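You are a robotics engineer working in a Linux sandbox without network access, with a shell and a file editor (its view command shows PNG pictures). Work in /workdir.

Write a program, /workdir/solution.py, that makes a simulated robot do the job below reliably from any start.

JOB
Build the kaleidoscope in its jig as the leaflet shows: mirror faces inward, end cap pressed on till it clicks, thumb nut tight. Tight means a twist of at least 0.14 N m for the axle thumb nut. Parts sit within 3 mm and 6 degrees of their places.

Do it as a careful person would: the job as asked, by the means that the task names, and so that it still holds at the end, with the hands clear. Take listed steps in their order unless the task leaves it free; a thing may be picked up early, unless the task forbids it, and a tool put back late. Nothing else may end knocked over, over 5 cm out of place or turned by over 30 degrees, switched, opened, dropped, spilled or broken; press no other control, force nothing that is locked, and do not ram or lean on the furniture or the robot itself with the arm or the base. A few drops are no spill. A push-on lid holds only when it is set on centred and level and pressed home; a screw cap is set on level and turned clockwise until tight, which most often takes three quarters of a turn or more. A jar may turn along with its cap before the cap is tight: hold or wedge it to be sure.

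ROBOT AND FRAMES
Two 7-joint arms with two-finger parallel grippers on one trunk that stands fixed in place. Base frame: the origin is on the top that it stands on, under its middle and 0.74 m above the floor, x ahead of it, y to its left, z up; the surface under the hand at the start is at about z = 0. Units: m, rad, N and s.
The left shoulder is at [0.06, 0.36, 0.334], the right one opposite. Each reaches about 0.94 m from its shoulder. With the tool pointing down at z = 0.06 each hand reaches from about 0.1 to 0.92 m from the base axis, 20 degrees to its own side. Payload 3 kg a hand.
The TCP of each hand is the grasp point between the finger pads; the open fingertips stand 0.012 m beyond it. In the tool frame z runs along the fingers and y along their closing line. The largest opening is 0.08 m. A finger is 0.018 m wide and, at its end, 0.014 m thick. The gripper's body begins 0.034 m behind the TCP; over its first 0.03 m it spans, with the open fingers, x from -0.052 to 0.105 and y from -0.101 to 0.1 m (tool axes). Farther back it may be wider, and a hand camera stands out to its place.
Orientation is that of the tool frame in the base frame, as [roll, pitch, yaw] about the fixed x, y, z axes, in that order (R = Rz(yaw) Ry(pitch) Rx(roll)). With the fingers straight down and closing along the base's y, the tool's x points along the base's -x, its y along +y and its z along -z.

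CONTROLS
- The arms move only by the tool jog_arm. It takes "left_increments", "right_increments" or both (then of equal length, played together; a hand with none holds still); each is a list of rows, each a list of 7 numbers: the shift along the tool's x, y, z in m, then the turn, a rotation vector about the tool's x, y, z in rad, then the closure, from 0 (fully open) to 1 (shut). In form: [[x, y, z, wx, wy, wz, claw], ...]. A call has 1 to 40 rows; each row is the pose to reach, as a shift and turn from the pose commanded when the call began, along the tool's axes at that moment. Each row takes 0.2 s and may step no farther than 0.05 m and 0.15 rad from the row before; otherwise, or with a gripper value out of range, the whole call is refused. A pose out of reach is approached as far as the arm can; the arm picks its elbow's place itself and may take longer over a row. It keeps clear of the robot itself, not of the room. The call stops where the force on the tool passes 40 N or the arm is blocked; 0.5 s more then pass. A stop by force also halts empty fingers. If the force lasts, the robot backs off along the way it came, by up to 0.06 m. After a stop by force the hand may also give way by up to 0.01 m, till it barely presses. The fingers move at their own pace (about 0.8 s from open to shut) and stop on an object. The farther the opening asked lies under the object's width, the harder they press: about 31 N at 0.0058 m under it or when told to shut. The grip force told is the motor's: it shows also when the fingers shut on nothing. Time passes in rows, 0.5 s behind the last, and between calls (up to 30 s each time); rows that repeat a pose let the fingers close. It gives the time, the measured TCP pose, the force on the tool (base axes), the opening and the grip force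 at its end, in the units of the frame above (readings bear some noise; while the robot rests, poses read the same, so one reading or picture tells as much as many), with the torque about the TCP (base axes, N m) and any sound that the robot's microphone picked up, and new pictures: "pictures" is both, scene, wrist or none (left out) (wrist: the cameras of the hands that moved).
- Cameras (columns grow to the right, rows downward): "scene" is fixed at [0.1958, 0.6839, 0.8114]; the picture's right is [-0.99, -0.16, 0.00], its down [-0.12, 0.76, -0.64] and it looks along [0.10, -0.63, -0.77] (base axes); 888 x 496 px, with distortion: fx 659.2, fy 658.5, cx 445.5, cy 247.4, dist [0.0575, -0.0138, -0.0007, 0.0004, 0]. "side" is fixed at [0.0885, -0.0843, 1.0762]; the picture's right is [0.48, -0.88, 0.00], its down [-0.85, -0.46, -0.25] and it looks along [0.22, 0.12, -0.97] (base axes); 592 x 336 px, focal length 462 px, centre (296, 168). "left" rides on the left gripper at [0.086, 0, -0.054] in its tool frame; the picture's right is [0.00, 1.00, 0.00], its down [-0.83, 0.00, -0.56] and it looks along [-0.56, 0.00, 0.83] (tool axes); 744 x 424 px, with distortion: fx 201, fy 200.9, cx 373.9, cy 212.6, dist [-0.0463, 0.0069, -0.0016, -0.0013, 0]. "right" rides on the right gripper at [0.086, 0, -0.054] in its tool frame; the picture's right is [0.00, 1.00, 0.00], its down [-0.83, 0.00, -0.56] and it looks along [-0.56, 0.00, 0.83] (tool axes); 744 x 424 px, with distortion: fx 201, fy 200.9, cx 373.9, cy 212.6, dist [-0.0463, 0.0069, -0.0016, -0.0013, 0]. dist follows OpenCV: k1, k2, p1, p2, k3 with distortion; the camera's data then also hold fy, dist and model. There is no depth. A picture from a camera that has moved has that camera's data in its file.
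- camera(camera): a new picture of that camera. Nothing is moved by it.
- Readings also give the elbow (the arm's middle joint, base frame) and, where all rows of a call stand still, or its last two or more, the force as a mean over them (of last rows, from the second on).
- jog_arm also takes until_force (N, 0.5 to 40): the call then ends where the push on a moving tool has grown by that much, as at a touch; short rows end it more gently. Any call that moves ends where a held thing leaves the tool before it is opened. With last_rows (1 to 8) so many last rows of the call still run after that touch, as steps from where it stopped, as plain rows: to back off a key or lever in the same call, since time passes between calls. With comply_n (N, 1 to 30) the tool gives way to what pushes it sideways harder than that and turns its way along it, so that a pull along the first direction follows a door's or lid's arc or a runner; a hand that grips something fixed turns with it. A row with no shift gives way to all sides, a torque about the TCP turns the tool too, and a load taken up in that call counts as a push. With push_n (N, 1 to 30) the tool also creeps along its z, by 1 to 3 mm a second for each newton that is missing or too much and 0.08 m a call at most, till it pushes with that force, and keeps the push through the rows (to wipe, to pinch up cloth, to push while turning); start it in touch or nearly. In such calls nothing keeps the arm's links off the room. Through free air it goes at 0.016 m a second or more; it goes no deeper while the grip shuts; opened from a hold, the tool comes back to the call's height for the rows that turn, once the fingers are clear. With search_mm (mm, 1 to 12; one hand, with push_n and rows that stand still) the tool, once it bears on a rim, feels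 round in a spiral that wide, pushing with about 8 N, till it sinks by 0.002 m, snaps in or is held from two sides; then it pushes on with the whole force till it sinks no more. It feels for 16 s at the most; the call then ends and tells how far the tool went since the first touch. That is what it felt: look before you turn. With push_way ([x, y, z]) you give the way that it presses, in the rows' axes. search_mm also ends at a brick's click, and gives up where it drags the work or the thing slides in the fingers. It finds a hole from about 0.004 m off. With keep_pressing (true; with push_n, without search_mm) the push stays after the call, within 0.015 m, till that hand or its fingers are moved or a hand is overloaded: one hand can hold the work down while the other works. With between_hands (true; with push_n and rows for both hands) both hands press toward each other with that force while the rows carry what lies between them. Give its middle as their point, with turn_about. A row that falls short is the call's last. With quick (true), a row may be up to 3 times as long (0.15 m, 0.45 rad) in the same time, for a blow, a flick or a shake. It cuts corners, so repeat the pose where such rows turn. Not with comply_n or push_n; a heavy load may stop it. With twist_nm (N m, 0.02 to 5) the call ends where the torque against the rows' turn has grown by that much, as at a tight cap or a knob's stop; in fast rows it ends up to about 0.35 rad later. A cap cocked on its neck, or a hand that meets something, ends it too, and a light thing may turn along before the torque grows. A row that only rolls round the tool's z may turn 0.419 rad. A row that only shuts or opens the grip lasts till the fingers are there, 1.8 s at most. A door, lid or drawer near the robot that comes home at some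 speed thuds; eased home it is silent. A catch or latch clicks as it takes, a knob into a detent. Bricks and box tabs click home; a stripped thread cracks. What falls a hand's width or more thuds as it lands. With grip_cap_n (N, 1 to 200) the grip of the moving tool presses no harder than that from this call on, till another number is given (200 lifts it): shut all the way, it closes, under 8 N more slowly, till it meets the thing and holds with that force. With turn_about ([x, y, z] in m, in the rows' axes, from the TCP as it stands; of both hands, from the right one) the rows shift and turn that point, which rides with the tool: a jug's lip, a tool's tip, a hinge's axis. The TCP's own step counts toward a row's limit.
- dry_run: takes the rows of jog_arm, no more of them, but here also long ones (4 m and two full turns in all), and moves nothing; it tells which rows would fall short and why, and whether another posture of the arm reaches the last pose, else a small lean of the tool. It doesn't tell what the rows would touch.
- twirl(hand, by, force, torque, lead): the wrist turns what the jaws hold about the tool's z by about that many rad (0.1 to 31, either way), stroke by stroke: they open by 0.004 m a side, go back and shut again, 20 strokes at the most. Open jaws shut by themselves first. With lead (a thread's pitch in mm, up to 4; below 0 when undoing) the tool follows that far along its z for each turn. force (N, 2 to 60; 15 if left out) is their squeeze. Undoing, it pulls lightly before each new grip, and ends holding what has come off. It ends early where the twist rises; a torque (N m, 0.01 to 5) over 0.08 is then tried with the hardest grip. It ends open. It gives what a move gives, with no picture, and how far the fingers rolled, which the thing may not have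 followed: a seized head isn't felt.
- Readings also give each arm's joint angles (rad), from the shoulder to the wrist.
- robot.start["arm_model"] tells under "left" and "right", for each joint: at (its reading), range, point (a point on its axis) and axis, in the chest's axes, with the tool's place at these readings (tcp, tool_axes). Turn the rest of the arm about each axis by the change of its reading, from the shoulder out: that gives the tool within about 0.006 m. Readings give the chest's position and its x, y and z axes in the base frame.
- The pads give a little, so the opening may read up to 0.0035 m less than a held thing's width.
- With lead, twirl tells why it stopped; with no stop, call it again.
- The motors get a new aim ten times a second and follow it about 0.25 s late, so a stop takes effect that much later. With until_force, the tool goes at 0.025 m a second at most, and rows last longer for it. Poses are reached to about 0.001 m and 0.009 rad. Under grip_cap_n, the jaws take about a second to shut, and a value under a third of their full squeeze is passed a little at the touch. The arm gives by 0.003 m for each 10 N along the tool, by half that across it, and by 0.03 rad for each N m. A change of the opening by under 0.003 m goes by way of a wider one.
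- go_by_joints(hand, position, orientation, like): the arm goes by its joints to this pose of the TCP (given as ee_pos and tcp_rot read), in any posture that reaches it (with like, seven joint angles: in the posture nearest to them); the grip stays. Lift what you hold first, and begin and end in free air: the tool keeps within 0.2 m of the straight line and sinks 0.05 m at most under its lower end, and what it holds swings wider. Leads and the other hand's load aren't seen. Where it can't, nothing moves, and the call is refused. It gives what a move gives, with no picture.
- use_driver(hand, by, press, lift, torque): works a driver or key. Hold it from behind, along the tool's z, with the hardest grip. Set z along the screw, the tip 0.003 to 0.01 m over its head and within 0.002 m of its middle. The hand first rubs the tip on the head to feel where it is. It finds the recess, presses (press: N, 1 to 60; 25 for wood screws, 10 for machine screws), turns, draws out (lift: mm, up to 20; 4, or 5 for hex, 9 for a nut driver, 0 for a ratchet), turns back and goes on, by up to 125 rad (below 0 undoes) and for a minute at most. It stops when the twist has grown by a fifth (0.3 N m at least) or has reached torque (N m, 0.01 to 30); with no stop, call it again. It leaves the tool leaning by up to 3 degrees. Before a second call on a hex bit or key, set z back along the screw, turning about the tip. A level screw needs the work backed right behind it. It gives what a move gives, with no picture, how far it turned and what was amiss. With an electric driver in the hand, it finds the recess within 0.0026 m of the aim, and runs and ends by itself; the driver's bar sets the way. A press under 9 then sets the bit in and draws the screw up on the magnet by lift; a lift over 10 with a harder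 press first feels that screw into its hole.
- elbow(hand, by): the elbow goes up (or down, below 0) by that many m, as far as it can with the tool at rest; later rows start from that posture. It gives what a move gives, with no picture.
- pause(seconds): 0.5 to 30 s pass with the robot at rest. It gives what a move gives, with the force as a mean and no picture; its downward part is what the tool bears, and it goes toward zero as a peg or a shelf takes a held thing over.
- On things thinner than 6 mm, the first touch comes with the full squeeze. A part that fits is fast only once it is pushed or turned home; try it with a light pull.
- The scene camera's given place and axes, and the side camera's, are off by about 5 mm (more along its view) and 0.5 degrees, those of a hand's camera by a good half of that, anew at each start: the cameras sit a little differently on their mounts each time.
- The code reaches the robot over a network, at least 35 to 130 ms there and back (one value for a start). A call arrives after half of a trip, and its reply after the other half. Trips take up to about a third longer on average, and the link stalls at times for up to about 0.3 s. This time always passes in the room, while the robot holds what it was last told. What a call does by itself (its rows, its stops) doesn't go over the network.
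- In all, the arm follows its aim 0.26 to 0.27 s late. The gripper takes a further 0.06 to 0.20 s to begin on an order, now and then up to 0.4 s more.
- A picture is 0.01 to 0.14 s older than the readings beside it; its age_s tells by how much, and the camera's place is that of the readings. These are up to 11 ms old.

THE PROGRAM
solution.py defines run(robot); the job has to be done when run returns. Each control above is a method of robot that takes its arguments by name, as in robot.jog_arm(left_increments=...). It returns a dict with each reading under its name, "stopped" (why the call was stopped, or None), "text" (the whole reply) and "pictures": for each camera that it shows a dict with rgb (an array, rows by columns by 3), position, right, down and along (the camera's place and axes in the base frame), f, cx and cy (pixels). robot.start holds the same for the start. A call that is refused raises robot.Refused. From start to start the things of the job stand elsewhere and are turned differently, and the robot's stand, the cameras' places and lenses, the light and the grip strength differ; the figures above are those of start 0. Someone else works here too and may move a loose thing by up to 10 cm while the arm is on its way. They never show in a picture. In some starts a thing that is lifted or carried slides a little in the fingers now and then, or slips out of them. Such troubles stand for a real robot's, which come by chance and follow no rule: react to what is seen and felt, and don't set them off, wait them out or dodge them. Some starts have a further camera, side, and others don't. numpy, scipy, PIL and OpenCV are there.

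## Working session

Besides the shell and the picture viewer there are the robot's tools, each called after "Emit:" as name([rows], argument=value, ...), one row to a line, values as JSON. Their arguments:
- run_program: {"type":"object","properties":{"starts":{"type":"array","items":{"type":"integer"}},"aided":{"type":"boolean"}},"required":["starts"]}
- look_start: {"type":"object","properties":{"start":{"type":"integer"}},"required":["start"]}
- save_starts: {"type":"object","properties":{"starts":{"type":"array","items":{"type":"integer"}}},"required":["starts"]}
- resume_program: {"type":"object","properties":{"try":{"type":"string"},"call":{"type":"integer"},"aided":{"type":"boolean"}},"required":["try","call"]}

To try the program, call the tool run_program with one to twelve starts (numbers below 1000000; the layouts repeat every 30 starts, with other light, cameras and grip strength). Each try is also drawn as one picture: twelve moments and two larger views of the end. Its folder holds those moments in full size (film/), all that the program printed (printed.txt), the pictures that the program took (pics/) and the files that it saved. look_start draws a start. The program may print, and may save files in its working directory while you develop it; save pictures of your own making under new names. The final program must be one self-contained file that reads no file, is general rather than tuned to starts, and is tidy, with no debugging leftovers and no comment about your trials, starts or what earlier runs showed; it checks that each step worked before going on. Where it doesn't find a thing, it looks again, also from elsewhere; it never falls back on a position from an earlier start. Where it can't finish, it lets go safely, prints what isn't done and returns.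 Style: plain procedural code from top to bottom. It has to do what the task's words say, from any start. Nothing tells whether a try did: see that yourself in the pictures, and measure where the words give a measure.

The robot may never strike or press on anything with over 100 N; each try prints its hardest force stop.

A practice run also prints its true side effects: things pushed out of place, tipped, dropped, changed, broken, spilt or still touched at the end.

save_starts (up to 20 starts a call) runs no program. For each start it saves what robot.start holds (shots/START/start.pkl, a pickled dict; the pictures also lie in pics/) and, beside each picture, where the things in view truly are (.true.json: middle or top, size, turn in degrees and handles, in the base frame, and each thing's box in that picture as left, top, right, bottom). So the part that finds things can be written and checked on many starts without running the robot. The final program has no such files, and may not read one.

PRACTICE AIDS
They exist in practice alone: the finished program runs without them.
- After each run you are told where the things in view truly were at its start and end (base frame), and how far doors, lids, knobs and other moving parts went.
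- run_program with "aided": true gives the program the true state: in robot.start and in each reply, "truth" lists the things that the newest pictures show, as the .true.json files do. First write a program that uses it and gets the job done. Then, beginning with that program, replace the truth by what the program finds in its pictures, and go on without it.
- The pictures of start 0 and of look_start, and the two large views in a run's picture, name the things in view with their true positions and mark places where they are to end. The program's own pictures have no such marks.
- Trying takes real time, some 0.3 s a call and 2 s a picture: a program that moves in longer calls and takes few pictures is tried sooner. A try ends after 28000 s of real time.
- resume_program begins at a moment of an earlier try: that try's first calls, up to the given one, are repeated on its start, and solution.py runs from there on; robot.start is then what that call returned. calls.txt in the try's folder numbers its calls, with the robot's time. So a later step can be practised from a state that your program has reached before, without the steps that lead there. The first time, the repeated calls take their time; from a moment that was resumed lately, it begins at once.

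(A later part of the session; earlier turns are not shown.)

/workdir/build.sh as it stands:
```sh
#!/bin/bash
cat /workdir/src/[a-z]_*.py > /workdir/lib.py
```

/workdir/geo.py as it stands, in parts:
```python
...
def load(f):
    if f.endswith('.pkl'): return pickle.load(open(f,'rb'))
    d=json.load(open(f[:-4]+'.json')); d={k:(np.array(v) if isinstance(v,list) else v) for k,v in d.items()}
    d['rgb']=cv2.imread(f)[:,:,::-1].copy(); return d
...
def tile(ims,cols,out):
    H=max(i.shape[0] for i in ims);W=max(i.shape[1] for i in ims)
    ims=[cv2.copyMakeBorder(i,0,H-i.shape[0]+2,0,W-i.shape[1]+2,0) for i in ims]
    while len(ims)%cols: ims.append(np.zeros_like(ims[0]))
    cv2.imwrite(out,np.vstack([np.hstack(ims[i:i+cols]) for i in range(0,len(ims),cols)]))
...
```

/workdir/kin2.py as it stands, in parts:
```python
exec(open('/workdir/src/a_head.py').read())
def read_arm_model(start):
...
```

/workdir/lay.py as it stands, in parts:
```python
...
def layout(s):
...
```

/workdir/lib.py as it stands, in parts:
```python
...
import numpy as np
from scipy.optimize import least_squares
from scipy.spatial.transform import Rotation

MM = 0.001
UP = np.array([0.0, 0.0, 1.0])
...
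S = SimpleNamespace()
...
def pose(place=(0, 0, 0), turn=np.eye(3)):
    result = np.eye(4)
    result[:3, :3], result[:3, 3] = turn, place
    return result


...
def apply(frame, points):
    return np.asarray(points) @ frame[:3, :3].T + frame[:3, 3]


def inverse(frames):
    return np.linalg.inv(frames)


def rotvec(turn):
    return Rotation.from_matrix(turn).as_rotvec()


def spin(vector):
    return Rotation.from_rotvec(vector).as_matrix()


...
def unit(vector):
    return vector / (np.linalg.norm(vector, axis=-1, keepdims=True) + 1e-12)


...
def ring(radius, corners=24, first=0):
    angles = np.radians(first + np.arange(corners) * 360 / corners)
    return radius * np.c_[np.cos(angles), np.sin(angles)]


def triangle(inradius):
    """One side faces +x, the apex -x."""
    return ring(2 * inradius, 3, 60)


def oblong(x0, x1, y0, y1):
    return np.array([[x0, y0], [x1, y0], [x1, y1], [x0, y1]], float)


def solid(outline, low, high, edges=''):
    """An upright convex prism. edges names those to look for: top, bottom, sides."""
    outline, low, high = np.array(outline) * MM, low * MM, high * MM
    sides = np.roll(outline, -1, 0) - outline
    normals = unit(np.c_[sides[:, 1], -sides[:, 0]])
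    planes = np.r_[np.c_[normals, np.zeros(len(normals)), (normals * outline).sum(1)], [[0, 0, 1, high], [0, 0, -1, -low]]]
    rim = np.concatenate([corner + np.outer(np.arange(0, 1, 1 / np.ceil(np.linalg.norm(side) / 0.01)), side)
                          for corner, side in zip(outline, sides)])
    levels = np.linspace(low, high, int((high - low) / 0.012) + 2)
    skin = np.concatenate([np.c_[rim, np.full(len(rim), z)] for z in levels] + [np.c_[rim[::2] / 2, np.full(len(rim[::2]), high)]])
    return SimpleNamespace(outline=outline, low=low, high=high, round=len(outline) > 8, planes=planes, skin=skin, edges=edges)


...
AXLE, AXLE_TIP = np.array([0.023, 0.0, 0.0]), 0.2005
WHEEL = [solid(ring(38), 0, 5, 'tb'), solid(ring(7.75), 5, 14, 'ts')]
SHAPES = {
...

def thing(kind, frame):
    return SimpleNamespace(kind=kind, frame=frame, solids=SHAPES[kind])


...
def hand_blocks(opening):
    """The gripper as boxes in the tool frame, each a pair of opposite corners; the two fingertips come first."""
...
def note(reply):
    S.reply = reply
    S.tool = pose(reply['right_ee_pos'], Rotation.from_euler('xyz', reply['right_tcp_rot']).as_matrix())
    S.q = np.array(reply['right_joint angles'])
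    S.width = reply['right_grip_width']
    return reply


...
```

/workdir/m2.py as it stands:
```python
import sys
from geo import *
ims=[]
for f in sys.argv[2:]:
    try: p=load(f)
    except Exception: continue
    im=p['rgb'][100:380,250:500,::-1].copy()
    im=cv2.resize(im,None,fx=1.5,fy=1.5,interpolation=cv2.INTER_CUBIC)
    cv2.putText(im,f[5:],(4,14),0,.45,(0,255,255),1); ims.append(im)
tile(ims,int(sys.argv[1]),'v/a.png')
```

View /workdir/v/a.png

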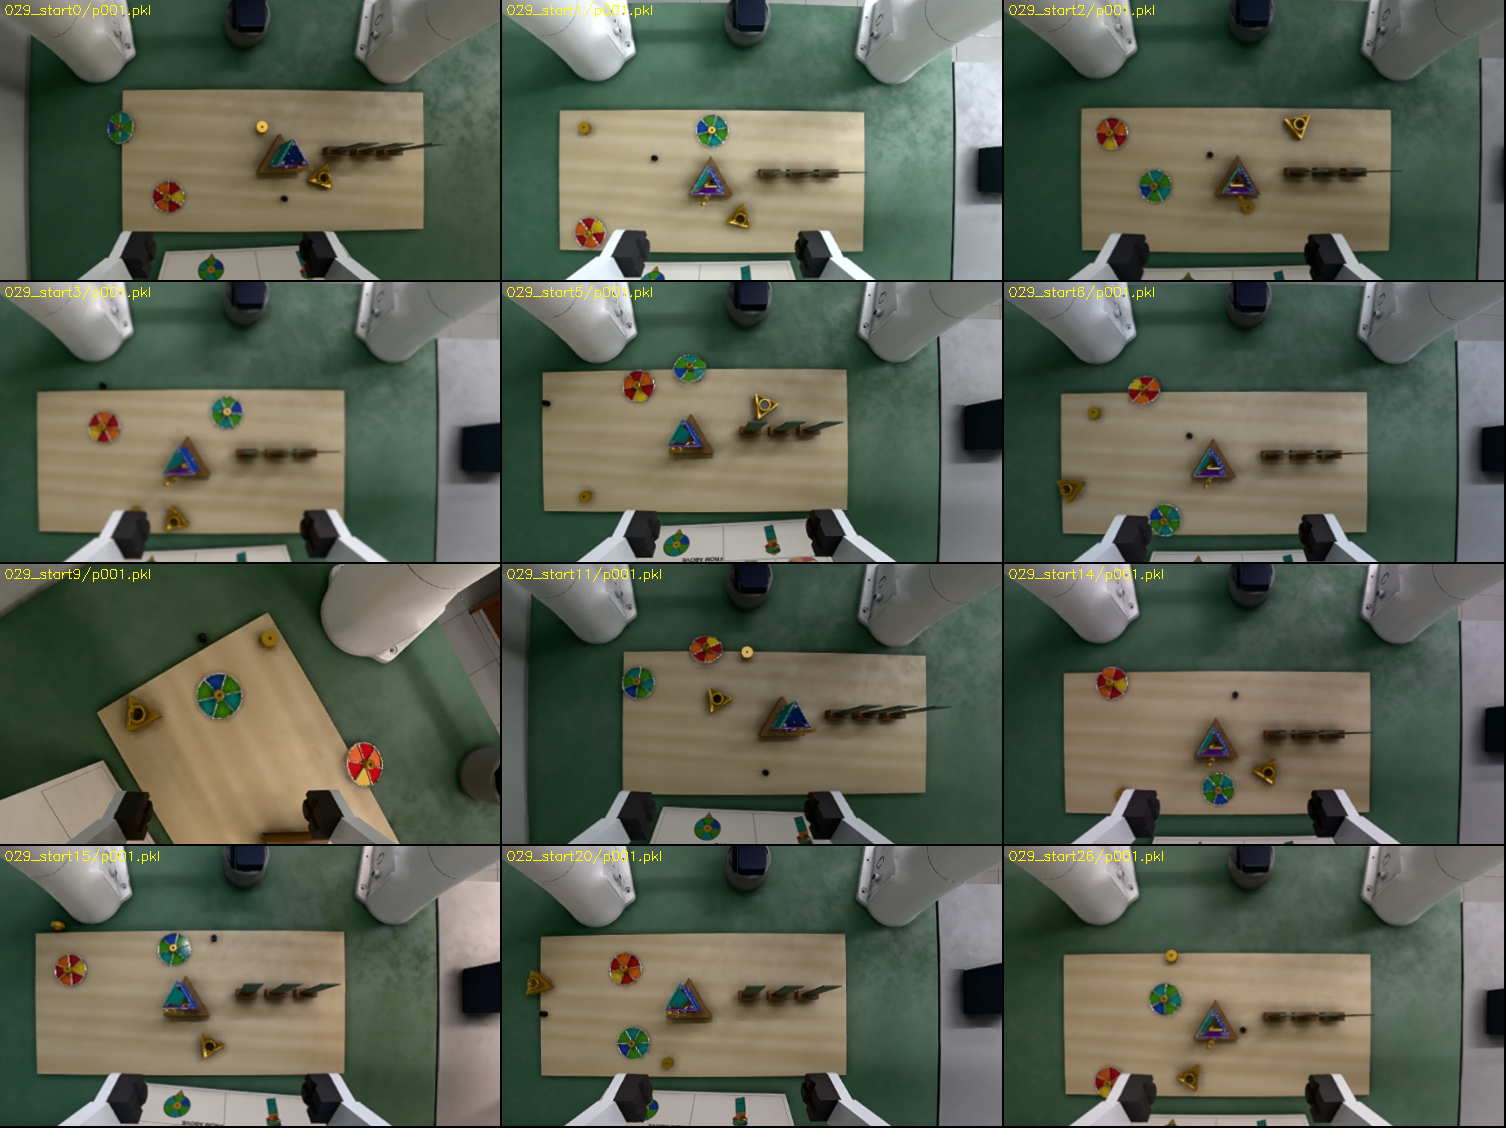

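```bash
cd /workdir && python - <<'E'
import json,glob
from collections import Counter
c=Counter()
for s in range(40):
    th={}
    for f in glob.glob(f'shots/{s}/pics/*.true.json'):
        for t in json.load(open(f))['things']:
            if 'mirror' in t['name']: c[(t['yaw'],t['tilt'])]+=1
print(c)
import pickle,numpy as np
for s in range(30):
    st=pickle.load(open(f'shots/{s}/start.pkl','rb'))
    import lay
    B,parts=lay.layout(s)
    print(s,B[:2].round(3),'R',st['right_ee_pos'],'L',st['left_ee_pos'],list(st['pictures']), ' '.join('%s(%d,%d%s)'%(k[:3],*(1000*(f[:2,3]-B[:2])),'' if f[2,2]>.99 else ' t%d'%np.degrees(np.arccos(f[2,2]))) for k,f in parts.items()))
p=pickle.load(open('runs/029_start0/p002.pkl','rb'))
print({k:v for k,v in p.items() if k not in('rgb','truth','reply')})
E
python m2.py 6 runs/029_start{1,3,5,6,14,15}/p0{08,09,10}.pkl
```

```text
Counter({(-90.0, 1): 480})
0 [0.32 0.07] R [0.5619, -0.0799, 0.3395] L [0.4052, 0.4086, 0.3709] ['scene', 'right', 'left', 'side'] cap(39,100) red(84,-251) spa(87,15) gre(-77,-362 t16) nut(-75,-37)
1 [ 0.37 -0.08] R [0.5055, -0.1502, 0.3876] L [0.5042, 0.2772, 0.3351] ['scene', 'right', 'left', 'side'] cap(80,64) red(122,-283) spa(-52,-130) gre(-115,1) nut(-122,-291)
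2 [ 0.37 -0.03] R [0.6248, -0.2268, 0.3434] L [0.5712, 0.2722, 0.3331] ['scene', 'right', 'left', 'side'] cap(-123,134) red(-105,-285) spa(-57,-60) gre(13,-184) nut(59,24)
3 [ 0.37 -0.13] R [0.5761, -0.2885, 0.3392] L [0.5249, 0.1469, 0.4079] ['scene', 'right', 'left', 'side'] cap(131,-29) red(-80,-195) spa(-179,-204) gre(-111,87) nut(113,-122)
4 [0.37 0.02] R [0.5426, -0.0322, 0.3582] L [0.4712, 0.4003, 0.3586] ['scene', 'right', 'left', 'side'] cap(52,180) red(-88,-155) spa(77,-336) gre(119,-123) nut(81,-36)
5 [ 0.32 -0.13] R [0.5385, -0.3283, 0.3245] L [0.6289, 0.2512, 0.3314] ['scene', 'right', 'left', 'side'] cap(-76,160) red(-126,-125) spa(-90,-346) gre(-165,-6 t17) nut(127,-249)
6 [ 0.37 -0.08] R [0.5823, -0.371, 0.3285] L [0.5452, 0.0746, 0.3562] ['scene', 'right', 'left', 'side'] cap(55,-330) red(-170,-159 t15) spa(-64,-55) gre(129,-113) nut(-118,-271)
7 [ 0.37 -0.13] R [0.4854, -0.494, 0.3209] L [0.5335, 0.0349, 0.3515] ['scene', 'right', 'left', 'side'] cap(-112,-66) red(49,-188) spa(-153,95) gre(-111,-199) nut(-99,-345)
8 [ 0.37 -0.08] R [0.5324, -0.1913, 0.3222] L [0.5912, 0.2807, 0.3714] ['scene', 'right', 'left', 'side'] cap(-66,74) red(-77,-358) spa(80,-60) gre(-112,-100) nut(47,-316)
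9 [ 0.37 -0.08] R [0.4502, -0.4699, 0.3589] L [0.5154, 0.0755, 0.3569] ['scene', 'right', 'left', 'side'] cap(99,-315) red(-177,-59 t14) spa(-51,-383 t89) gre(-24,-278) nut(-138,-316)
10 [0.32 0.02] R [0.5906, -0.0253, 0.3055] L [0.5019, 0.4805, 0.3168] ['scene', 'right', 'left', 'side'] cap(-104,80) red(101,43) gre(74,-123) nut(-106,3)
11 [0.32 0.07] R [0.512, -0.0998, 0.3169] L [0.463, 0.2585, 0.3165] ['scene', 'right', 'left', 'side'] cap(-51,-141) red(-169,-167 t15) spa(112,-31) gre(-91,-323) nut(-158,-75)
12 [ 0.37 -0.08] R [0.6016, -0.1188, 0.3858] L [0.5298, 0.2636, 0.3542] ['scene', 'right', 'left', 'side'] cap(33,182) red(96,53) spa(54,-63) gre(-105,83) nut(-156,-74)
13 [ 0.37 -0.13] R [0.5322, -0.4012, 0.3221] L [0.6522, 0.2052, 0.3166] ['scene', 'right', 'left', 'side'] cap(-129,42) red(99,-321) spa(-152,-266) gre(-46,-91) nut(-76,-338)
14 [ 0.37 -0.08] R [0.4871, -0.224, 0.3951] L [0.4777, 0.2149, 0.3593] ['scene', 'right', 'left', 'side'] cap(63,114) red(-138,-241) spa(-109,43) gre(104,4) nut(114,-214)
15 [ 0.32 -0.13] R [0.4499, -0.2757, 0.3513] L [0.5909, 0.1779, 0.3962] ['scene', 'right', 'left', 'side'] cap(96,48) red(-77,-272) spa(-145,59) gre(-121,-31) nut(-186,-305 t89)
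16 [ 0.32 -0.03] R [0.5815, -0.1756, 0.2991] L [0.6463, 0.2611, 0.3477] ['scene', 'right', 'left', 'side'] cap(84,101) red(-122,-222) spa(138,-40) gre(75,-289) nut(-41,-292)
17 [ 0.37 -0.08] R [0.5336, -0.2665, 0.3044] L [0.5248, 0.1306, 0.3674] ['scene', 'right', 'left', 'side'] cap(-99,-182) red(75,-278) spa(-27,-81) gre(-132,72) nut(-153,-115)
18 [ 0.37 -0.08] R [0.4617, -0.2933, 0.3864] L [0.5717, 0.236, 0.3505] ['scene', 'right', 'left', 'side'] cap(-109,133) red(-158,-25) spa(89,-140) gre(-157,-254) nut(102,-17)
19 [0.37 0.02] R [0.6131, -0.332, 0.3398] L [0.6489, 0.2167, 0.3887] ['scene', 'right', 'left', 'side'] cap(-140,-339) red(-43,-245) spa(140,-179) gre(90,-308) nut(121,-40)
20 [ 0.32 -0.13] R [0.47, -0.4446, 0.408] L [0.6074, -0.0166, 0.3421] ['scene', 'right', 'left', 'side'] cap(-50,-355) red(-84,-151) spa(19,-347) gre(86,-133) nut(131,-51)
21 [ 0.37 -0.13] R [0.59, -0.1778, 0.3794] L [0.583, 0.1982, 0.4013] ['scene', 'right', 'left', 'side'] cap(-109,157) red(107,-200) spa(-147,-81) gre(92,134) nut(73,-17)
22 [ 0.32 -0.03] R [0.5421, -0.0592, 0.3023] L [0.4398, 0.3189, 0.3919] ['scene', 'right', 'left', 'side'] cap(-114,201) red(-99,-28) spa(-112,82) gre(86,-107) nut(-164,-117)
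23 [0.32 0.02] R [0.479, -0.0773, 0.3902] L [0.4644, 0.4487, 0.3615] ['scene', 'right', 'left', 'side'] cap(-95,38) red(-32,-298) spa(-78,-60) gre(40,-105) nut(-118,-187)
24 [ 0.32 -0.03] R [0.6355, -0.1638, 0.3843] L [0.5599, 0.3986, 0.3481] ['scene', 'right', 'left', 'side'] cap(-99,-46) red(117,-205) gre(101,61) nut(86,-62)
25 [0.37 0.02] R [0.6123, -0.1705, 0.3901] L [0.4741, 0.3611, 0.3131] ['scene', 'right', 'left', 'side'] cap(-120,125) red(108,-115) spa(-147,-90) gre(-100,-358) nut(131,-246)
26 [ 0.37 -0.08] R [0.6124, -0.2848, 0.3728] L [0.5632, 0.1967, 0.3757] ['scene', 'right', 'left', 'side'] cap(117,-57) red(134,-248) spa(10,61) gre(-59,-116) nut(-156,-98)
27 [ 0.32 -0.03] R [0.6804, -0.146, 0.4064] L [0.5639, 0.2687, 0.3409] ['scene', 'right', 'left', 'side'] cap(100,146) red(134,-126) spa(-44,-185) gre(-115,-228) nut(90,24)
28 [ 0.37 -0.08] R [0.4841, -0.2701, 0.3577] L [0.5382, 0.1949, 0.3245] ['scene', 'right', 'left', 'side'] cap(-73,210) red(-59,-353) spa(31,73) gre(-149,-227) nut(52,-58)
29 [ 0.37 -0.13] R [0.4225, -0.3135, 0.3835] L [0.5616, 0.171, 0.407] ['scene', 'right', 'left', 'side'] cap(-150,49) red(108,-170) spa(-93,148) gre(-20,-106) nut(-30,-281)
{'position': array([ 0.3201, -0.1492,  0.3407]), 'right': array([-8.667e-01,  4.986e-01, -4.000e-04]), 'down': array([0.4986, 0.8667, 0.001 ]), 'along': array([ 8.e-04,  7.e-04, -1.e+00]), 'f': 201.0, 'cx': 373.9, 'cy': 212.6, 'fy': 200.9, 'dist': array([-0.0463,  0.0069, -0.0016, -0.0013,  0.    ]), 'model': 'radial', 'age_s': 0.036}
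```

View /workdir/v/a.png

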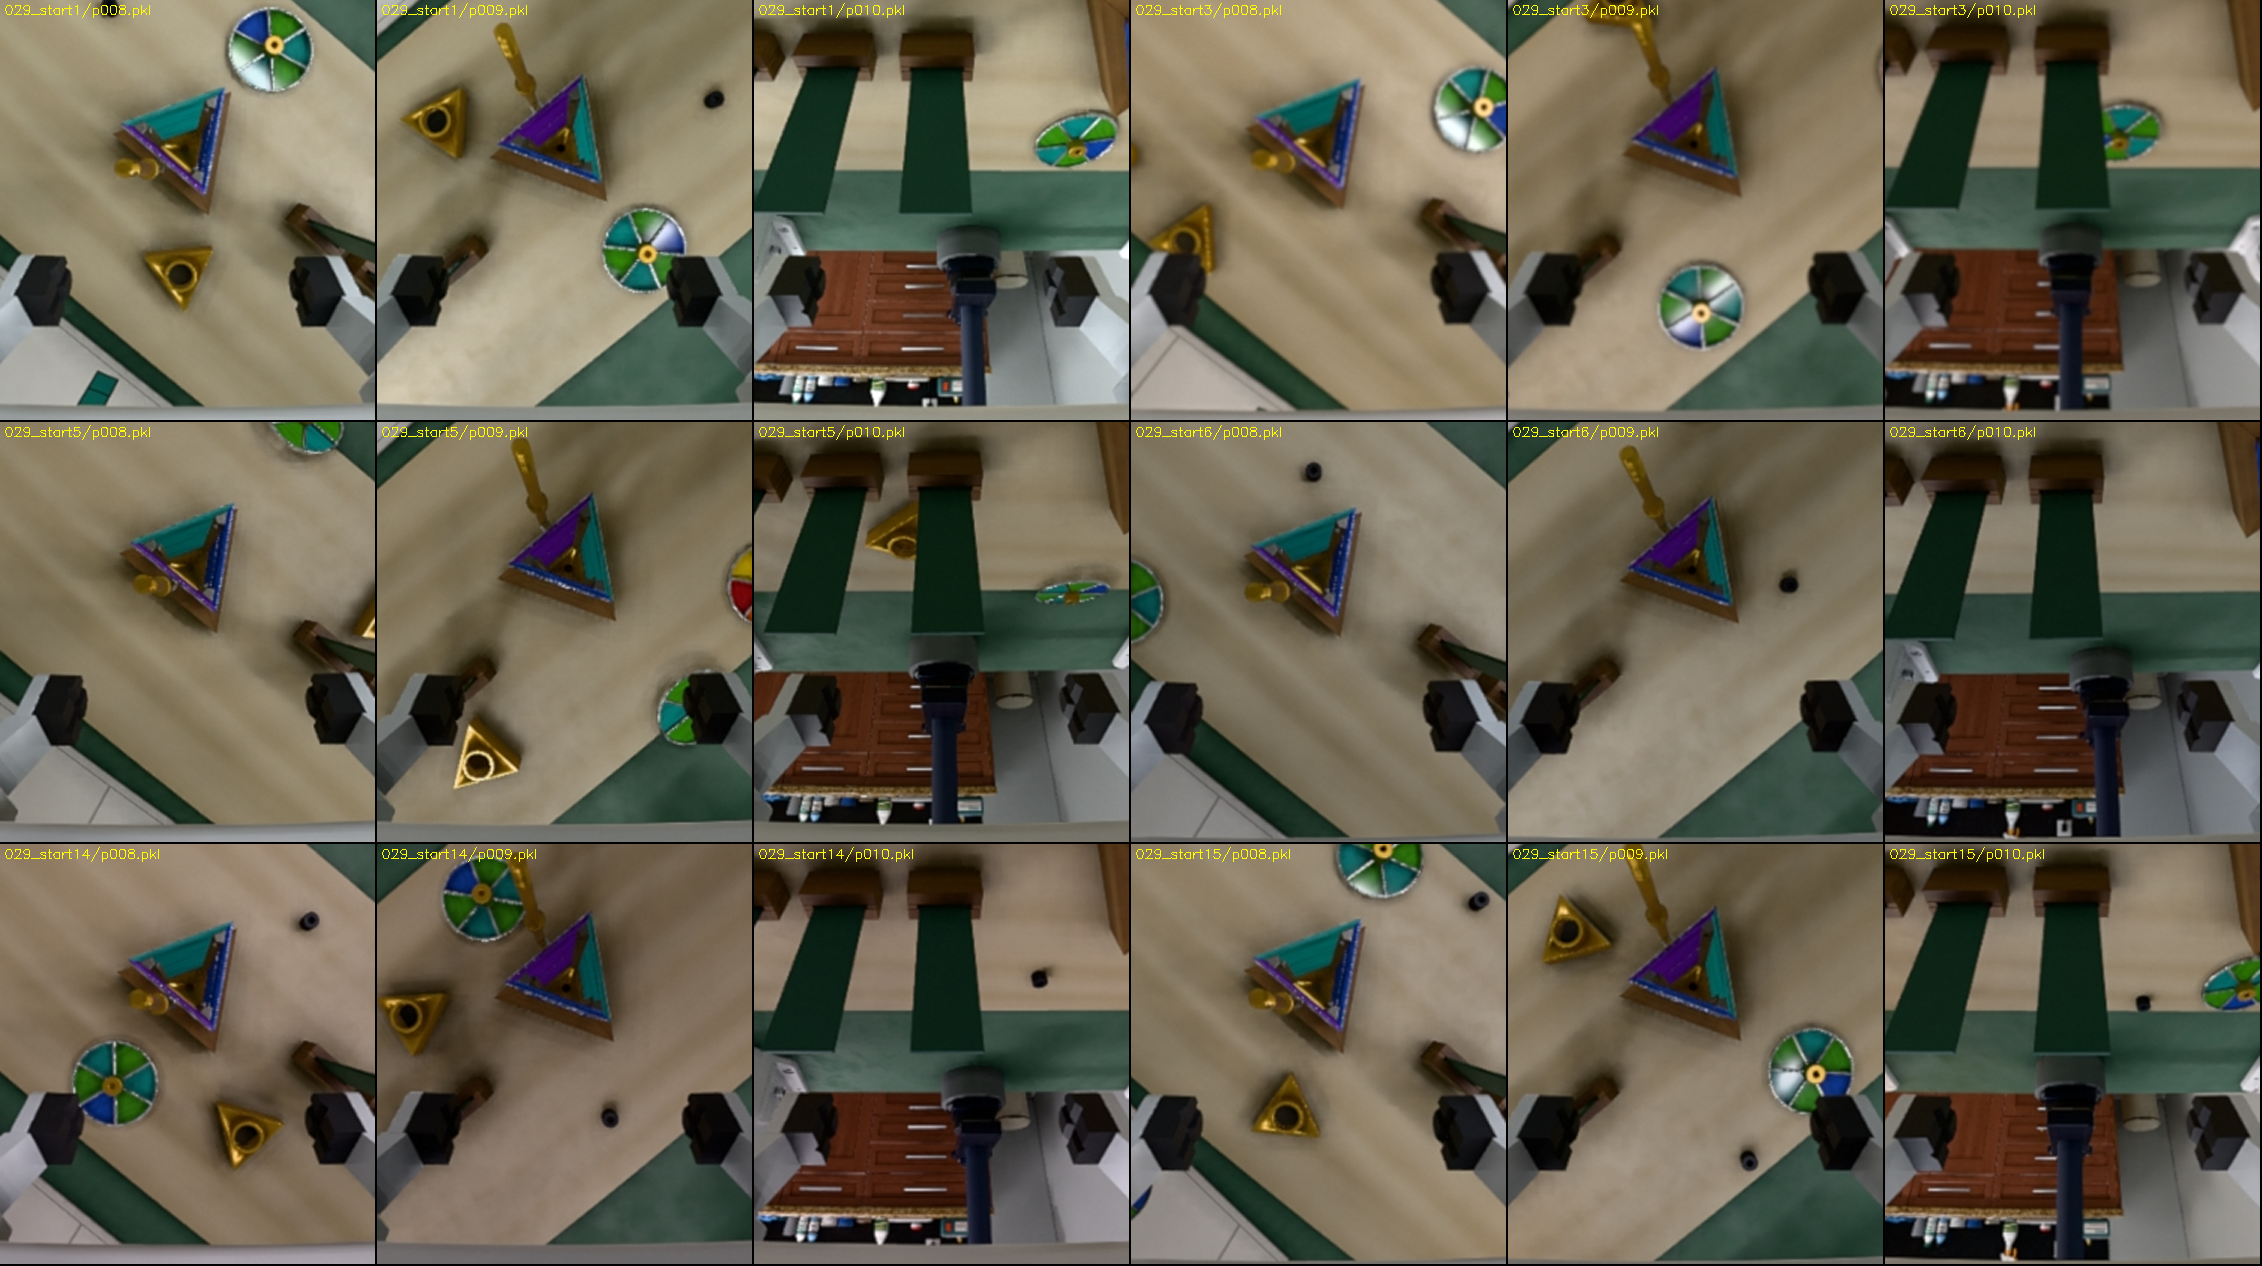

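```bash
cd /workdir && cat > src/e_see.py <<'E'


# ---------------------------------------------------------------- seeing: models are fitted to the edges in pictures

STEP = 0.25


def view_of(picture):
    axes = np.array([picture['right'], picture['down'], picture['along']]).T
    return SimpleNamespace(image=picture['rgb'].astype(np.float32), camera=pose(picture['position'], spin(rotvec(axes))),
                           focus=np.array([picture['f'], picture.get('fy', picture['f'])]),
                           centre=np.array([picture['cx'], picture['cy']]), dist=picture.get('dist', np.zeros(5)),
                           tool=S.tool, opening=S.width)


def shoot():
    return view_of(S.robot.camera(camera='right')['pictures']['right'])


def eye_of(view):
    return (view.camera @ S.mount)[:3, 3]


def project(view, points):
    local = apply(inverse(view.camera @ S.mount), points)
    x, y = np.clip(local[:, :2] / np.maximum(local[:, 2:], 1e-3), -2.5, 2.5).T
    k1, k2, p1, p2, k3 = view.dist
    r = x * x + y * y
    radial = 1 + r * (k1 + r * (k2 + r * k3))
    return view.centre + view.focus * np.c_[x * radial + 2 * p1 * x * y + p2 * (r + 2 * x * x),
                                            y * radial + 2 * p2 * x * y + p1 * (r + 2 * y * y)]


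def sample(image, pixels):
    pixels = pixels.astype(np.float32)
    return cv2.remap(image, pixels[..., 0], pixels[..., 1], cv2.INTER_CUBIC, borderMode=cv2.BORDER_REPLICATE)


def in_sight(view, points, own=None, margin=0.0015):
    """Which points lie in the picture with nothing known in front of them. own is the thing that they belong to."""
    eye, pixels = eye_of(view), project(view, points)
    seen = ((pixels > 4) & (pixels < np.array(view.image.shape[1::-1]) - 5)).all(1)
    blockers = [(view.tool, np.c_[np.r_[np.eye(3), -np.eye(3)], np.r_[high, -low]], 0.0005) for low, high in hand_blocks(view.opening)[:6]]
    for item in [*S.things.values(), S.held] + [own]:
        blockers += [(item.frame, part.planes, -0.0003 if item is own else margin) for part in item.solids] if item else []
    for frame, planes, growth in blockers:
        planes = np.c_[planes[:, :3], -planes[:, 3] - growth] @ inverse(frame)
        here, there = points[seen] @ planes[:, :3].T + planes[:, 3], planes[:, :3] @ eye + planes[:, 3]
        share = here / (here - there + 1e-12)
        enters, leaves = np.where(here > there, share, 0).max(1, initial=0), np.where(here > there, 1, share).min(1, initial=1)
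        seen[seen] = enters >= leaves
    return seen


def rim_of(part, spacing):
    """Points round a solid's outline and its direction there."""
    if part.round:
        middle = part.outline.mean(0)
        radius = np.linalg.norm(part.outline[0] - middle)
        spokes = ring(1, max(12, int(2 * np.pi * radius / spacing)))
        return middle + radius * spokes, spokes[:, ::-1] * (-1, 1)
    points, ways = [], []
    for corner, side in zip(part.outline, np.roll(part.outline, -1, 0) - part.outline):
        shares = np.linspace(0, 1, int(np.linalg.norm(side) / spacing) + 1)[1:-1]
        points.append(corner + np.outer(shares, side))
        ways.append(np.tile(unit(side), (len(shares), 1)))
    return np.concatenate(points), np.concatenate(ways)


def edges_of(item, view):
    """Points on the edges that a thing shows in a view and the edges' directions there, in the thing's frame."""
    eye = apply(inverse(item.frame), eye_of(view))
    points, ways = [], []
    for part in item.solids:
        spacing = np.linalg.norm(eye - (0, 0, part.high)) / 100
        rim, way = rim_of(part, spacing)
        facing = ((eye[:2] - rim) * way[:, ::-1] * (1, -1)).sum(1) > 0
        for z, chosen in ((part.high, (facing & ('n' in part.edges)) | (~facing & ('f' in part.edges))), (part.low, facing & ('b' in part.edges))):
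            points.append(np.c_[rim, np.full(len(rim), z)][chosen])
            ways.append(np.c_[way, np.zeros(len(rim))][chosen])
        facing = part.planes[:-2, :3] @ eye > part.planes[:-2, 3]
        for corner in part.outline[(facing != np.roll(facing, 1)) & ('s' in part.edges)]:
            heights = np.linspace(part.low, part.high, int((part.high - part.low) / spacing * np.linalg.norm(unit(eye - (0, 0, part.high))[:2])) + 1)[1:-1]
            points.append(np.c_[np.tile(corner, (len(heights), 1)), heights])
            ways.append(np.tile(UP, (len(heights), 1)))
    points, ways = np.concatenate(points), np.concatenate(ways)
    seen = in_sight(view, apply(item.frame, points), item)
    return points[seen], ways[seen]


def contrasts(view, pixels, normals, reach):
    """How sharply the colour changes across each edge, in steps from -reach to reach pixels."""
    offsets = np.arange(-reach / STEP - 2, reach / STEP + 3) * STEP
    lines = pixels[:, None] + offsets[:, None] * normals[:, None]
    colours = sum(sample(view.image, lines + shift * normals[:, None, ::-1] * (1, -1)) for shift in (-1, 0, 1)) / 3
    light = colours[:, len(offsets) // 2 - 8:len(offsets) // 2 + 9].mean((1, 2))
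    return np.linalg.norm(colours[:, 4:] - colours[:, :-4], axis=2) / (light[:, None] + 25)


def fit(views, items, spreads, mount_spread=(0, 0, 0, 0, 0, 0)):
    """Moves things, and the camera on its mount, until their edges lie on those in the pictures.

    A spread tells how unsure the frame is along and about its own axes, in mm and degrees.
    Returns the share of the edge points that found an edge, and their number.
    """
    firsts = [item.frame for item in items] + [S.mount]
    spread = (np.array([*spreads, mount_spread]) * np.repeat([MM, np.pi / 180], 3)).ravel()
    basis = np.diag(spread)[spread > 0]
    random = np.random.default_rng(0)

    def place(amounts):
        *frames, S.mount = [first @ pose(change[:3], spin(change[3:])) for first, change in zip(firsts, (amounts @ basis).reshape(-1, 6))]
        for item, frame in zip(items, frames):
            item.frame = frame

    def pixels_at(amounts, ahead=0.0):
        place(amounts)
        return [project(view, apply(item.frame, points + ahead * ways)) for view, item, points, ways in edges]

    amounts = np.zeros(len(basis))
    for search in (1.0, 0.25, 0.0, 0.0):
        edges = [(view, item, *edges_of(item, view)) for view in views for item in items]
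        edges = [edge for edge in edges if len(edge[2])]
        if not edges:
            return 0.0, 0
        pixels = pixels_at(amounts)
        normals = [unit(ahead - here)[:, ::-1] * (1, -1) for ahead, here in zip(pixels_at(amounts, 1e-4), pixels)]
        slopes = np.array([((np.concatenate(pixels_at(amounts + change)) - np.concatenate(pixels)) * np.concatenate(normals)).sum(1)
                           for change in 0.01 * np.eye(len(basis))]).T / 0.01
        reach = int(min(3 + 2.5 * search * np.median(np.linalg.norm(slopes, axis=1)), 30))
        contrast = np.concatenate([contrasts(edge[0], here, normal, reach) for edge, here, normal in zip(edges, pixels, normals)])
        offsets, rows = np.arange(contrast.shape[1]) * STEP - reach, np.arange(len(contrast))
        peaks = np.where(contrast >= maximum_filter1d(contrast, 5), contrast ** 2 / (contrast ** 2 + 0.1 ** 2), 0)
        change = np.zeros(len(basis))
        for scale in (1, 0.4, 0.15) if search else ():
            table = gaussian_filter1d(maximum_filter1d(peaks, 3 + 2 * int(reach * scale / 4)), 1.5)
            tries = change + search * scale * np.r_[[0 * change], random.normal(size=(700, len(basis)))]
            columns = np.clip((slopes @ tries.T + reach) / STEP + 0.5, 0, len(offsets) - 1).astype(int)
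            change = tries[np.argmax(table[rows[:, None], columns].sum(0) - ((amounts + tries) ** 2).sum(1))]
        for width in (0.8, 0.6, 0.5, 0.5, 0.5):
            misses = offsets - (slopes @ change)[:, None]
            pull = peaks * np.exp(-0.5 * (misses / width) ** 2)
            weights = pull.sum(1) / (pull.sum(1) + 0.3) * 4
            misses = (pull * misses).sum(1) / (pull.sum(1) + 1e-9)
            change = change + np.linalg.solve((slopes.T * weights) @ slopes + np.eye(len(basis)), slopes.T @ (weights * misses) - amounts - change)
        amounts = amounts + change
        place(amounts)
    S.dbg = edges, pixels, normals, misses, pull.sum(1)
    return np.minimum(pull.sum(1) / 0.5, 1).mean(), len(pull)
E
python - <<'E'
import re
p='/workdir/src/a_head.py'; s=open(p).read()
s=s.replace("from scipy.optimize import least_squares\n","from scipy.ndimage import gaussian_filter1d, maximum_filter1d\n"); open(p,'w').write(s)
p='/workdir/src/b_shapes.py'; s=open(p).read()
a=s.index("WHEEL = ["); b=s.index("def thing(")
s=s[:a]+'''WHEEL = [solid(ring(38), 0, 5, 'fb'), solid(ring(36), 0, 5, 'fn'), solid(ring(7.75), 5, 14, 'fns')]
SHAPES = {
    'board': [solid(oblong(-165, 165, -360, 360), 0, 12, 'fn')],
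    'jig': [solid(triangle(28.4), 12, 42, 'f')],
    'barrel': [solid(triangle(16.4), 12, 122, 'fs'), solid(ring(4.5) + (23, 0), 100, 151), solid(ring(2.5) + (23, 0), 151, 200.5, 's')],
    'holder': [solid(oblong(-10, 10, -22, 22), 12, 30)],
    'mirror': [solid(oblong(-1, 1, -16, 16), -122, 0, 'fbs')],
    'cap': [solid(triangle(16.7), 0, 18, 'fbs'), solid(ring(13), 18, 24, 'fn')],
    'red wheel': WHEEL,
    'green wheel': WHEEL,
    'spacer': [solid(ring(7), 0, 10, 'fbs')],
    'nut': [solid(ring(12.5), 0, 14, 'fbs')],
}


'''+s[b:]
s=s.replace('edges names those to look for: top, bottom, sides.','edges names those to look for: far top, near top, bottom, sides.')
open(p,'w').write(s)
E
./build.sh
cat > ov.py <<'E'
import pickle,glob,time,os
import lib
from lib import *
from geo import tile
import lay
np.set_printoptions(precision=2,suppress=True,linewidth=200)
S.mount=np.eye(4); S.held=None; S.things={}
def V(f):
    p=pickle.load(open(f,'rb')); note(p['reply']); v=view_of(p); v.truth=p.get('truth'); v.name=f; return v
def views(s,run='029'):
    d={}
    for f in sorted(glob.glob(f'/workdir/runs/{run}_start{s}/p*.pkl')): d[int(f[-7:-4])+(s==9 and run=='029')]=V(f)
    return d
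def vec(f): return np.r_[f[:3,3]*1000,np.degrees(rotvec(f[:3,:3]))]
def show(v,items,centre=None,r=60,sc=3,gain=1.3,text=''):
    im=cv2.resize(v.image[:,:,::-1],None,fx=sc,fy=sc,interpolation=cv2.INTER_CUBIC)
    im=np.clip(255*(np.maximum(im,0)/255.*gain)**0.85,0,255).astype(np.uint8)
    for it in items:
        P,_=edges_of(it,v)
        if len(P):
            for u in project(v,apply(it.frame,P)):
                x,y=np.round((u+.5)*sc-.5).astype(int); im[y:y+1+(sc>3),x:x+1+(sc>3)]=(255,0,255)
    if centre is not None:
        c=project(v,np.array([centre]))[0]; c=np.clip(c,0,[743,423])
        im=cv2.getRectSubPix(im,(int(2*r*sc),int(2*r*sc)),(float(int(c[0]*sc)),float(int(c[1]*sc))))
    cv2.putText(im,text,(4,14),0,.45,(0,255,255),1)
    return im
def fixed(B):
    S.board=thing('board',B); S.things={'jig':thing('jig',B),'barrel':thing('barrel',B)}
    for k in range(3):
        S.things['mirror %d'%k]=thing('mirror',B@pose((-.021,.13+.065*k,.138))); S.things['holder %d'%k]=thing('holder',B@pose((-.021,.13+.065*k,0)))
E
cat > c1.py <<'E'
from ov import *
cal={}
for s in (0,1,2,3,5,6,9,11,14,15,20,26):
    vs=views(s); B,parts=lay.layout(s); S.mount=np.eye(4); fixed(pose(B))
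    t=time.time()
    use=[vs[i] for i in (1,2,3,4,5,6,7,8,9) if i in vs]
    q=fit(use[:1],[S.board],[(8,8,0,0,0,1)],(2,2,2,.3,.3,.3))
    q=fit(use[:4],[S.board],[(4,4,0,0,0,.5)],(3,3,3,.4,.4,.4)); m4=vec(S.mount)
    q2=fit(use,[S.board],[(2,2,0,0,0,.2)],(2,2,2,.2,.2,.2))
    print(s,np.round(q,2),np.round(q2,2),'mount',vec(S.mount),'d4',m4-vec(S.mount),'board',(vec(S.board.frame)-np.r_[B*1000,0,0,0])[[0,1,5]],'miss',np.abs(S.dbg[3]).mean().round(2),round(time.time()-t,1))
    cal[s]=(S.mount,S.board.frame)
pickle.dump(cal,open('cal.pkl','wb'))
E
python c1.py; python -c "
import numpy as np; print(np.load('/workdir/cal0R.npy')*[1000,1000,1000,57.3,57.3,57.3])"
```

```text
0 [   0.97 1574.  ] [   0.98 3870.  ] mount [-1.59 -1.36 -5.15  0.14  0.09 -0.05] d4 [-0.18  0.2   0.06  0.02  0.03  0.04] board [-0.3   0.87  0.03] miss 0.14 0.9
1 [   1. 1552.] [   1. 3863.] mount [ 2.37 -0.08 -3.71  0.27  0.17 -0.26] d4 [-0.17  0.53  0.03  0.04  0.03 -0.01] board [ 0.09 -0.53 -0.03] miss 0.11 0.9
2 [   1. 1593.] [   1. 3976.] mount [ 1.19 -0.23  3.59 -0.15 -0.06 -0.1 ] d4 [ 0.11 -0.21  0.04 -0.02  0.01  0.07] board [ 0.18 -0.59  0.07] miss 0.09 0.8
3 [   1. 1534.] [   1. 3839.] mount [-0.12  1.12  0.14 -0.18  0.05  0.2 ] d4 [0.18 0.24 0.34 0.01 0.01 0.04] board [ 0.13 -0.84  0.04] miss 0.15 0.8
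5 [   0.99 1522.  ] [   0.98 3805.  ] mount [-2.97  0.9  -2.99 -0.07 -0.25  0.32] d4 [ 0.17  0.39 -0.    0.04 -0.    0.06] board [0.48 0.01 0.08] miss 0.12 0.9
6 [   0.96 1576.  ] [   0.96 3893.  ] mount [ 2.18 -0.92 -2.07  0.03  0.08  0.31] d4 [-0.28 -0.13  0.01 -0.02  0.05  0.03] board [-0.11 -0.15  0.01] miss 0.16 1.1
9 [   0.97 1577.  ] [   0.97 3433.  ] mount [-1.31  2.06  0.03 -0.05  0.19  0.24] d4 [ 0.34  0.54  0.17  0.1  -0.05 -0.03] board [ 0.43 -0.22 -0.02] miss 0.18 0.8
11 [   0.97 1551.  ] [   0.97 3844.  ] mount [-1.84  2.32 -1.41  0.38  0.06 -0.09] d4 [0.07 0.03 0.   0.   0.   0.05] board [-0.11  1.13  0.07] miss 0.16 0.8
14 [   0.98 1529.  ] [   0.99 3815.  ] mount [-1.97  1.9  -1.68 -0.21 -0.08 -0.05] d4 [ 0.41  0.42  0.09  0.06 -0.02  0.03] board [-0.71 -1.78 -0.05] miss 0.16 1.2
15 [   1. 1551.] [   1. 3899.] mount [-0.02  2.45  2.88 -0.21  0.16 -0.08] d4 [-0.92  0.3   0.11  0.02  0.09 -0.09] board [-0.78  1.39  0.01] miss 0.12 1.2
20 [   0.94 1558.  ] [   0.98 3822.  ] mount [ 0.37  2.25 -1.3   0.26 -0.02  0.19] d4 [ 2.58 -0.63  0.06 -0.09 -0.05  0.43] board [-0.94  0.58  0.01] miss 0.11 1.1
26 [   0.98 1554.  ] [   0.98 3863.  ] mount [ 0.15  0.98 -0.72 -0.24 -0.39 -0.02] d4 [0.04 0.42 0.06 0.03 0.01 0.03] board [-1.05  0.22 -0.04] miss 0.13 1.1
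[-2.35487146 -1.64759493 -5.27095293  0.11513905  0.16938169 -0.0672948 ]
```

```bash
cd /workdir && cat > c2.py <<'E'
from ov import *
cal=pickle.load(open('cal.pkl','rb'))
for s in (0,14,15):
    vs=views(s); S.mount,B=cal[s]; fixed(B)
    for i in range(1,12):
        v=vs[i]; S.board.frame=B; q=fit([v],[S.board],[(2,2,0,0,0,.3)]); d=vec(inverse(B)@S.board.frame)[[0,1,5]]; m=np.abs(S.dbg[3]).mean()
        b=S.things['barrel']; b.frame=B; q2=fit([v],[b],[(1.5,1.5,0,0,0,1.5)])
        print(s,i,np.round(q,2),d,round(m,2),'barrel',np.round(q2,2),vec(inverse(B)@b.frame)[[0,1,5]],np.abs(S.dbg[3]).mean().round(2))
s=0; vs=views(s); S.mount,B=cal[s]; fixed(B); b=S.things['barrel']; fit([vs[i] for i in (5,6,7,8,9)],[b],[(1.5,1.5,0,0,0,1.5)])
tile([show(vs[i],list(S.things.values()),B[:3,3]+(0,0,.12),r=55,sc=4) for i in (5,6,7,8,9)]+[show(vs[10],list(S.things.values()),B[:3,3]+(-.02,.13,.09),r=73,sc=3)],3,'v/a.png')
E
python c2.py
```

```text
0 1 [  0.98 395.  ] [-0.21 -0.65  0.04] 0.11 barrel [ 0.97 33.  ] [ 0.09 -0.66  0.16] 0.25
0 2 [  0.95 271.  ] [-0.24 -0.2   0.03] 0.12 barrel [ 0.82 12.  ] [ 0.29 -0.02  0.14] 0.41
0 3 [  0.97 480.  ] [-0.1  -0.03  0.02] 0.13 barrel [ 0.97 59.  ] [ 0.29 -1.32 -2.07] 0.18
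0 4 [  0.98 430.  ] [ 0.04 -0.01  0.04] 0.07 barrel [ 0.91 56.  ] [ 0.02 -0.2   0.54] 0.29
0 5 [  0.96 437.  ] [ 0.08 -0.2  -0.04] 0.18 barrel [  0.91 130.  ] [ 1.99 -0.34 -0.61] 0.34
0 6 [  1. 415.] [ 0.14 -1.23 -0.06] 0.08 barrel [  0.8 136. ] [-0.31 -0.99 -0.66] 0.44
0 7 [  0.96 435.  ] [-0.11  0.31 -0.04] 0.16 barrel [  0.92 109.  ] [0.35 0.24 0.18] 0.36
0 8 [  0.99 496.  ] [0.13 0.18 0.  ] 0.02 barrel [  0.95 127.  ] [ 0.87 -0.13 -0.53] 0.3
0 9 [  0.97 509.  ] [-0.04  0.22  0.01] 0.11 barrel [  0.93 102.  ] [-0.43 -0.9   0.69] 0.28
0 10 [  0.98 256.  ] [ 0.68 -0.23  0.02] 0.18 barrel [  0.84 145.  ] [-0.09 -1.56  0.31] 0.45
0 11 [  1. 178.] [ 0.32 -0.47 -0.01] 0.09 barrel [ 0.89 35.  ] [ 1.45 -1.37  0.04] 0.32
14 1 [  0.98 396.  ] [-0.06 -0.78  0.03] 0.13 barrel [ 0.97 36.  ] [1.85 1.33 1.22] 0.29
14 2 [  0.97 249.  ] [-0.03  0.6   0.01] 0.08 barrel [ 0.96 13.  ] [-2.05  0.12 -0.99] 0.15
14 3 [  0.98 455.  ] [ 0.06  0.34 -0.01] 0.08 barrel [ 0.96 47.  ] [ 0.49 -0.54 -2.74] 0.2
14 4 [  1. 429.] [ 0.09 -0.02  0.04] 0.16 barrel [ 0.91 53.  ] [ 0.37 -0.29  0.75] 0.24
14 5 [  0.96 438.  ] [ 0.52 -0.02 -0.11] 0.15 barrel [  0.96 133.  ] [ 1.14  0.33 -0.05] 0.29
14 6 [  1. 412.] [ 0.03 -0.05 -0.1 ] 0.13 barrel [  0.74 138.  ] [-0.13  0.58 -0.82] 0.51
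14 7 [  1. 436.] [-0.15  0.05  0.11] 0.12 barrel [  0.89 110.  ] [ 0.91  1.87 -0.58] 0.33
14 8 [  1. 492.] [ 0.08  0.03 -0.01] 0.09 barrel [  0.92 114.  ] [ 0.42  1.02 -0.05] 0.29
14 9 [  0.97 507.  ] [-0.23 -0.18  0.01] 0.07 barrel [  0.94 114.  ] [-0.32  0.53 -0.44] 0.18
14 10 [  0.88 260.  ] [-1.28  0.2  -0.15] 0.24 barrel [  0.92 134.  ] [-1.9  -3.01 -1.59] 0.3
14 11 [  0.96 177.  ] [-0.96  0.19 -0.1 ] 0.18 barrel [ 0.88 31.  ] [ 1.54  0.27 -0.78] 0.32
15 1 [  1. 411.] [-0.3  -0.23 -0.03] 0.1 barrel [ 0.92 27.  ] [0.5  0.5  0.72] 0.33
15 2 [  1. 258.] [ 0.14 -0.36  0.01] 0.03 barrel [ 0.78 14.  ] [ 0.52 -0.04  0.24] 0.5
15 3 [  1. 446.] [ 0.04 -0.47 -0.02] 0.09 barrel [ 0.99 26.  ] [ 0.65 -0.69 -0.64] 0.16
15 4 [  1. 445.] [ 0.08 -0.01  0.01] 0.08 barrel [ 0.87 54.  ] [ 0.31 -0.69  1.  ] 0.32
15 5 [  1. 440.] [ 0.14 -0.01 -0.02] 0.12 barrel [  0.89 134.  ] [ 1.03 -0.45 -0.84] 0.37
15 6 [  1. 451.] [ 0.21  0.62 -0.07] 0.06 barrel [  0.84 140.  ] [ 0.11 -0.76 -0.41] 0.43
15 7 [  1. 436.] [-0.3   0.14  0.  ] 0.09 barrel [  0.95 112.  ] [ 0.72 -0.14  0.44] 0.27
15 8 [  1. 499.] [0.   0.29 0.01] 0.03 barrel [  0.95 142.  ] [ 0.89 -0.38 -0.17] 0.31
15 9 [  1. 512.] [-0.16  0.01  0.03] 0.06 barrel [  0.96 122.  ] [-0.29 -0.33 -0.47] 0.24
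15 10 [  0.99 262.  ] [-0.47 -0.16  0.08] 0.18 barrel [  0.77 135.  ] [-0.15 -2.02  0.2 ] 0.48
15 11 [  1. 177.] [-0.07 -0.73 -0.09] 0.08 barrel [ 0.97 32.  ] [ 0.94 -2.12  0.93] 0.19
```

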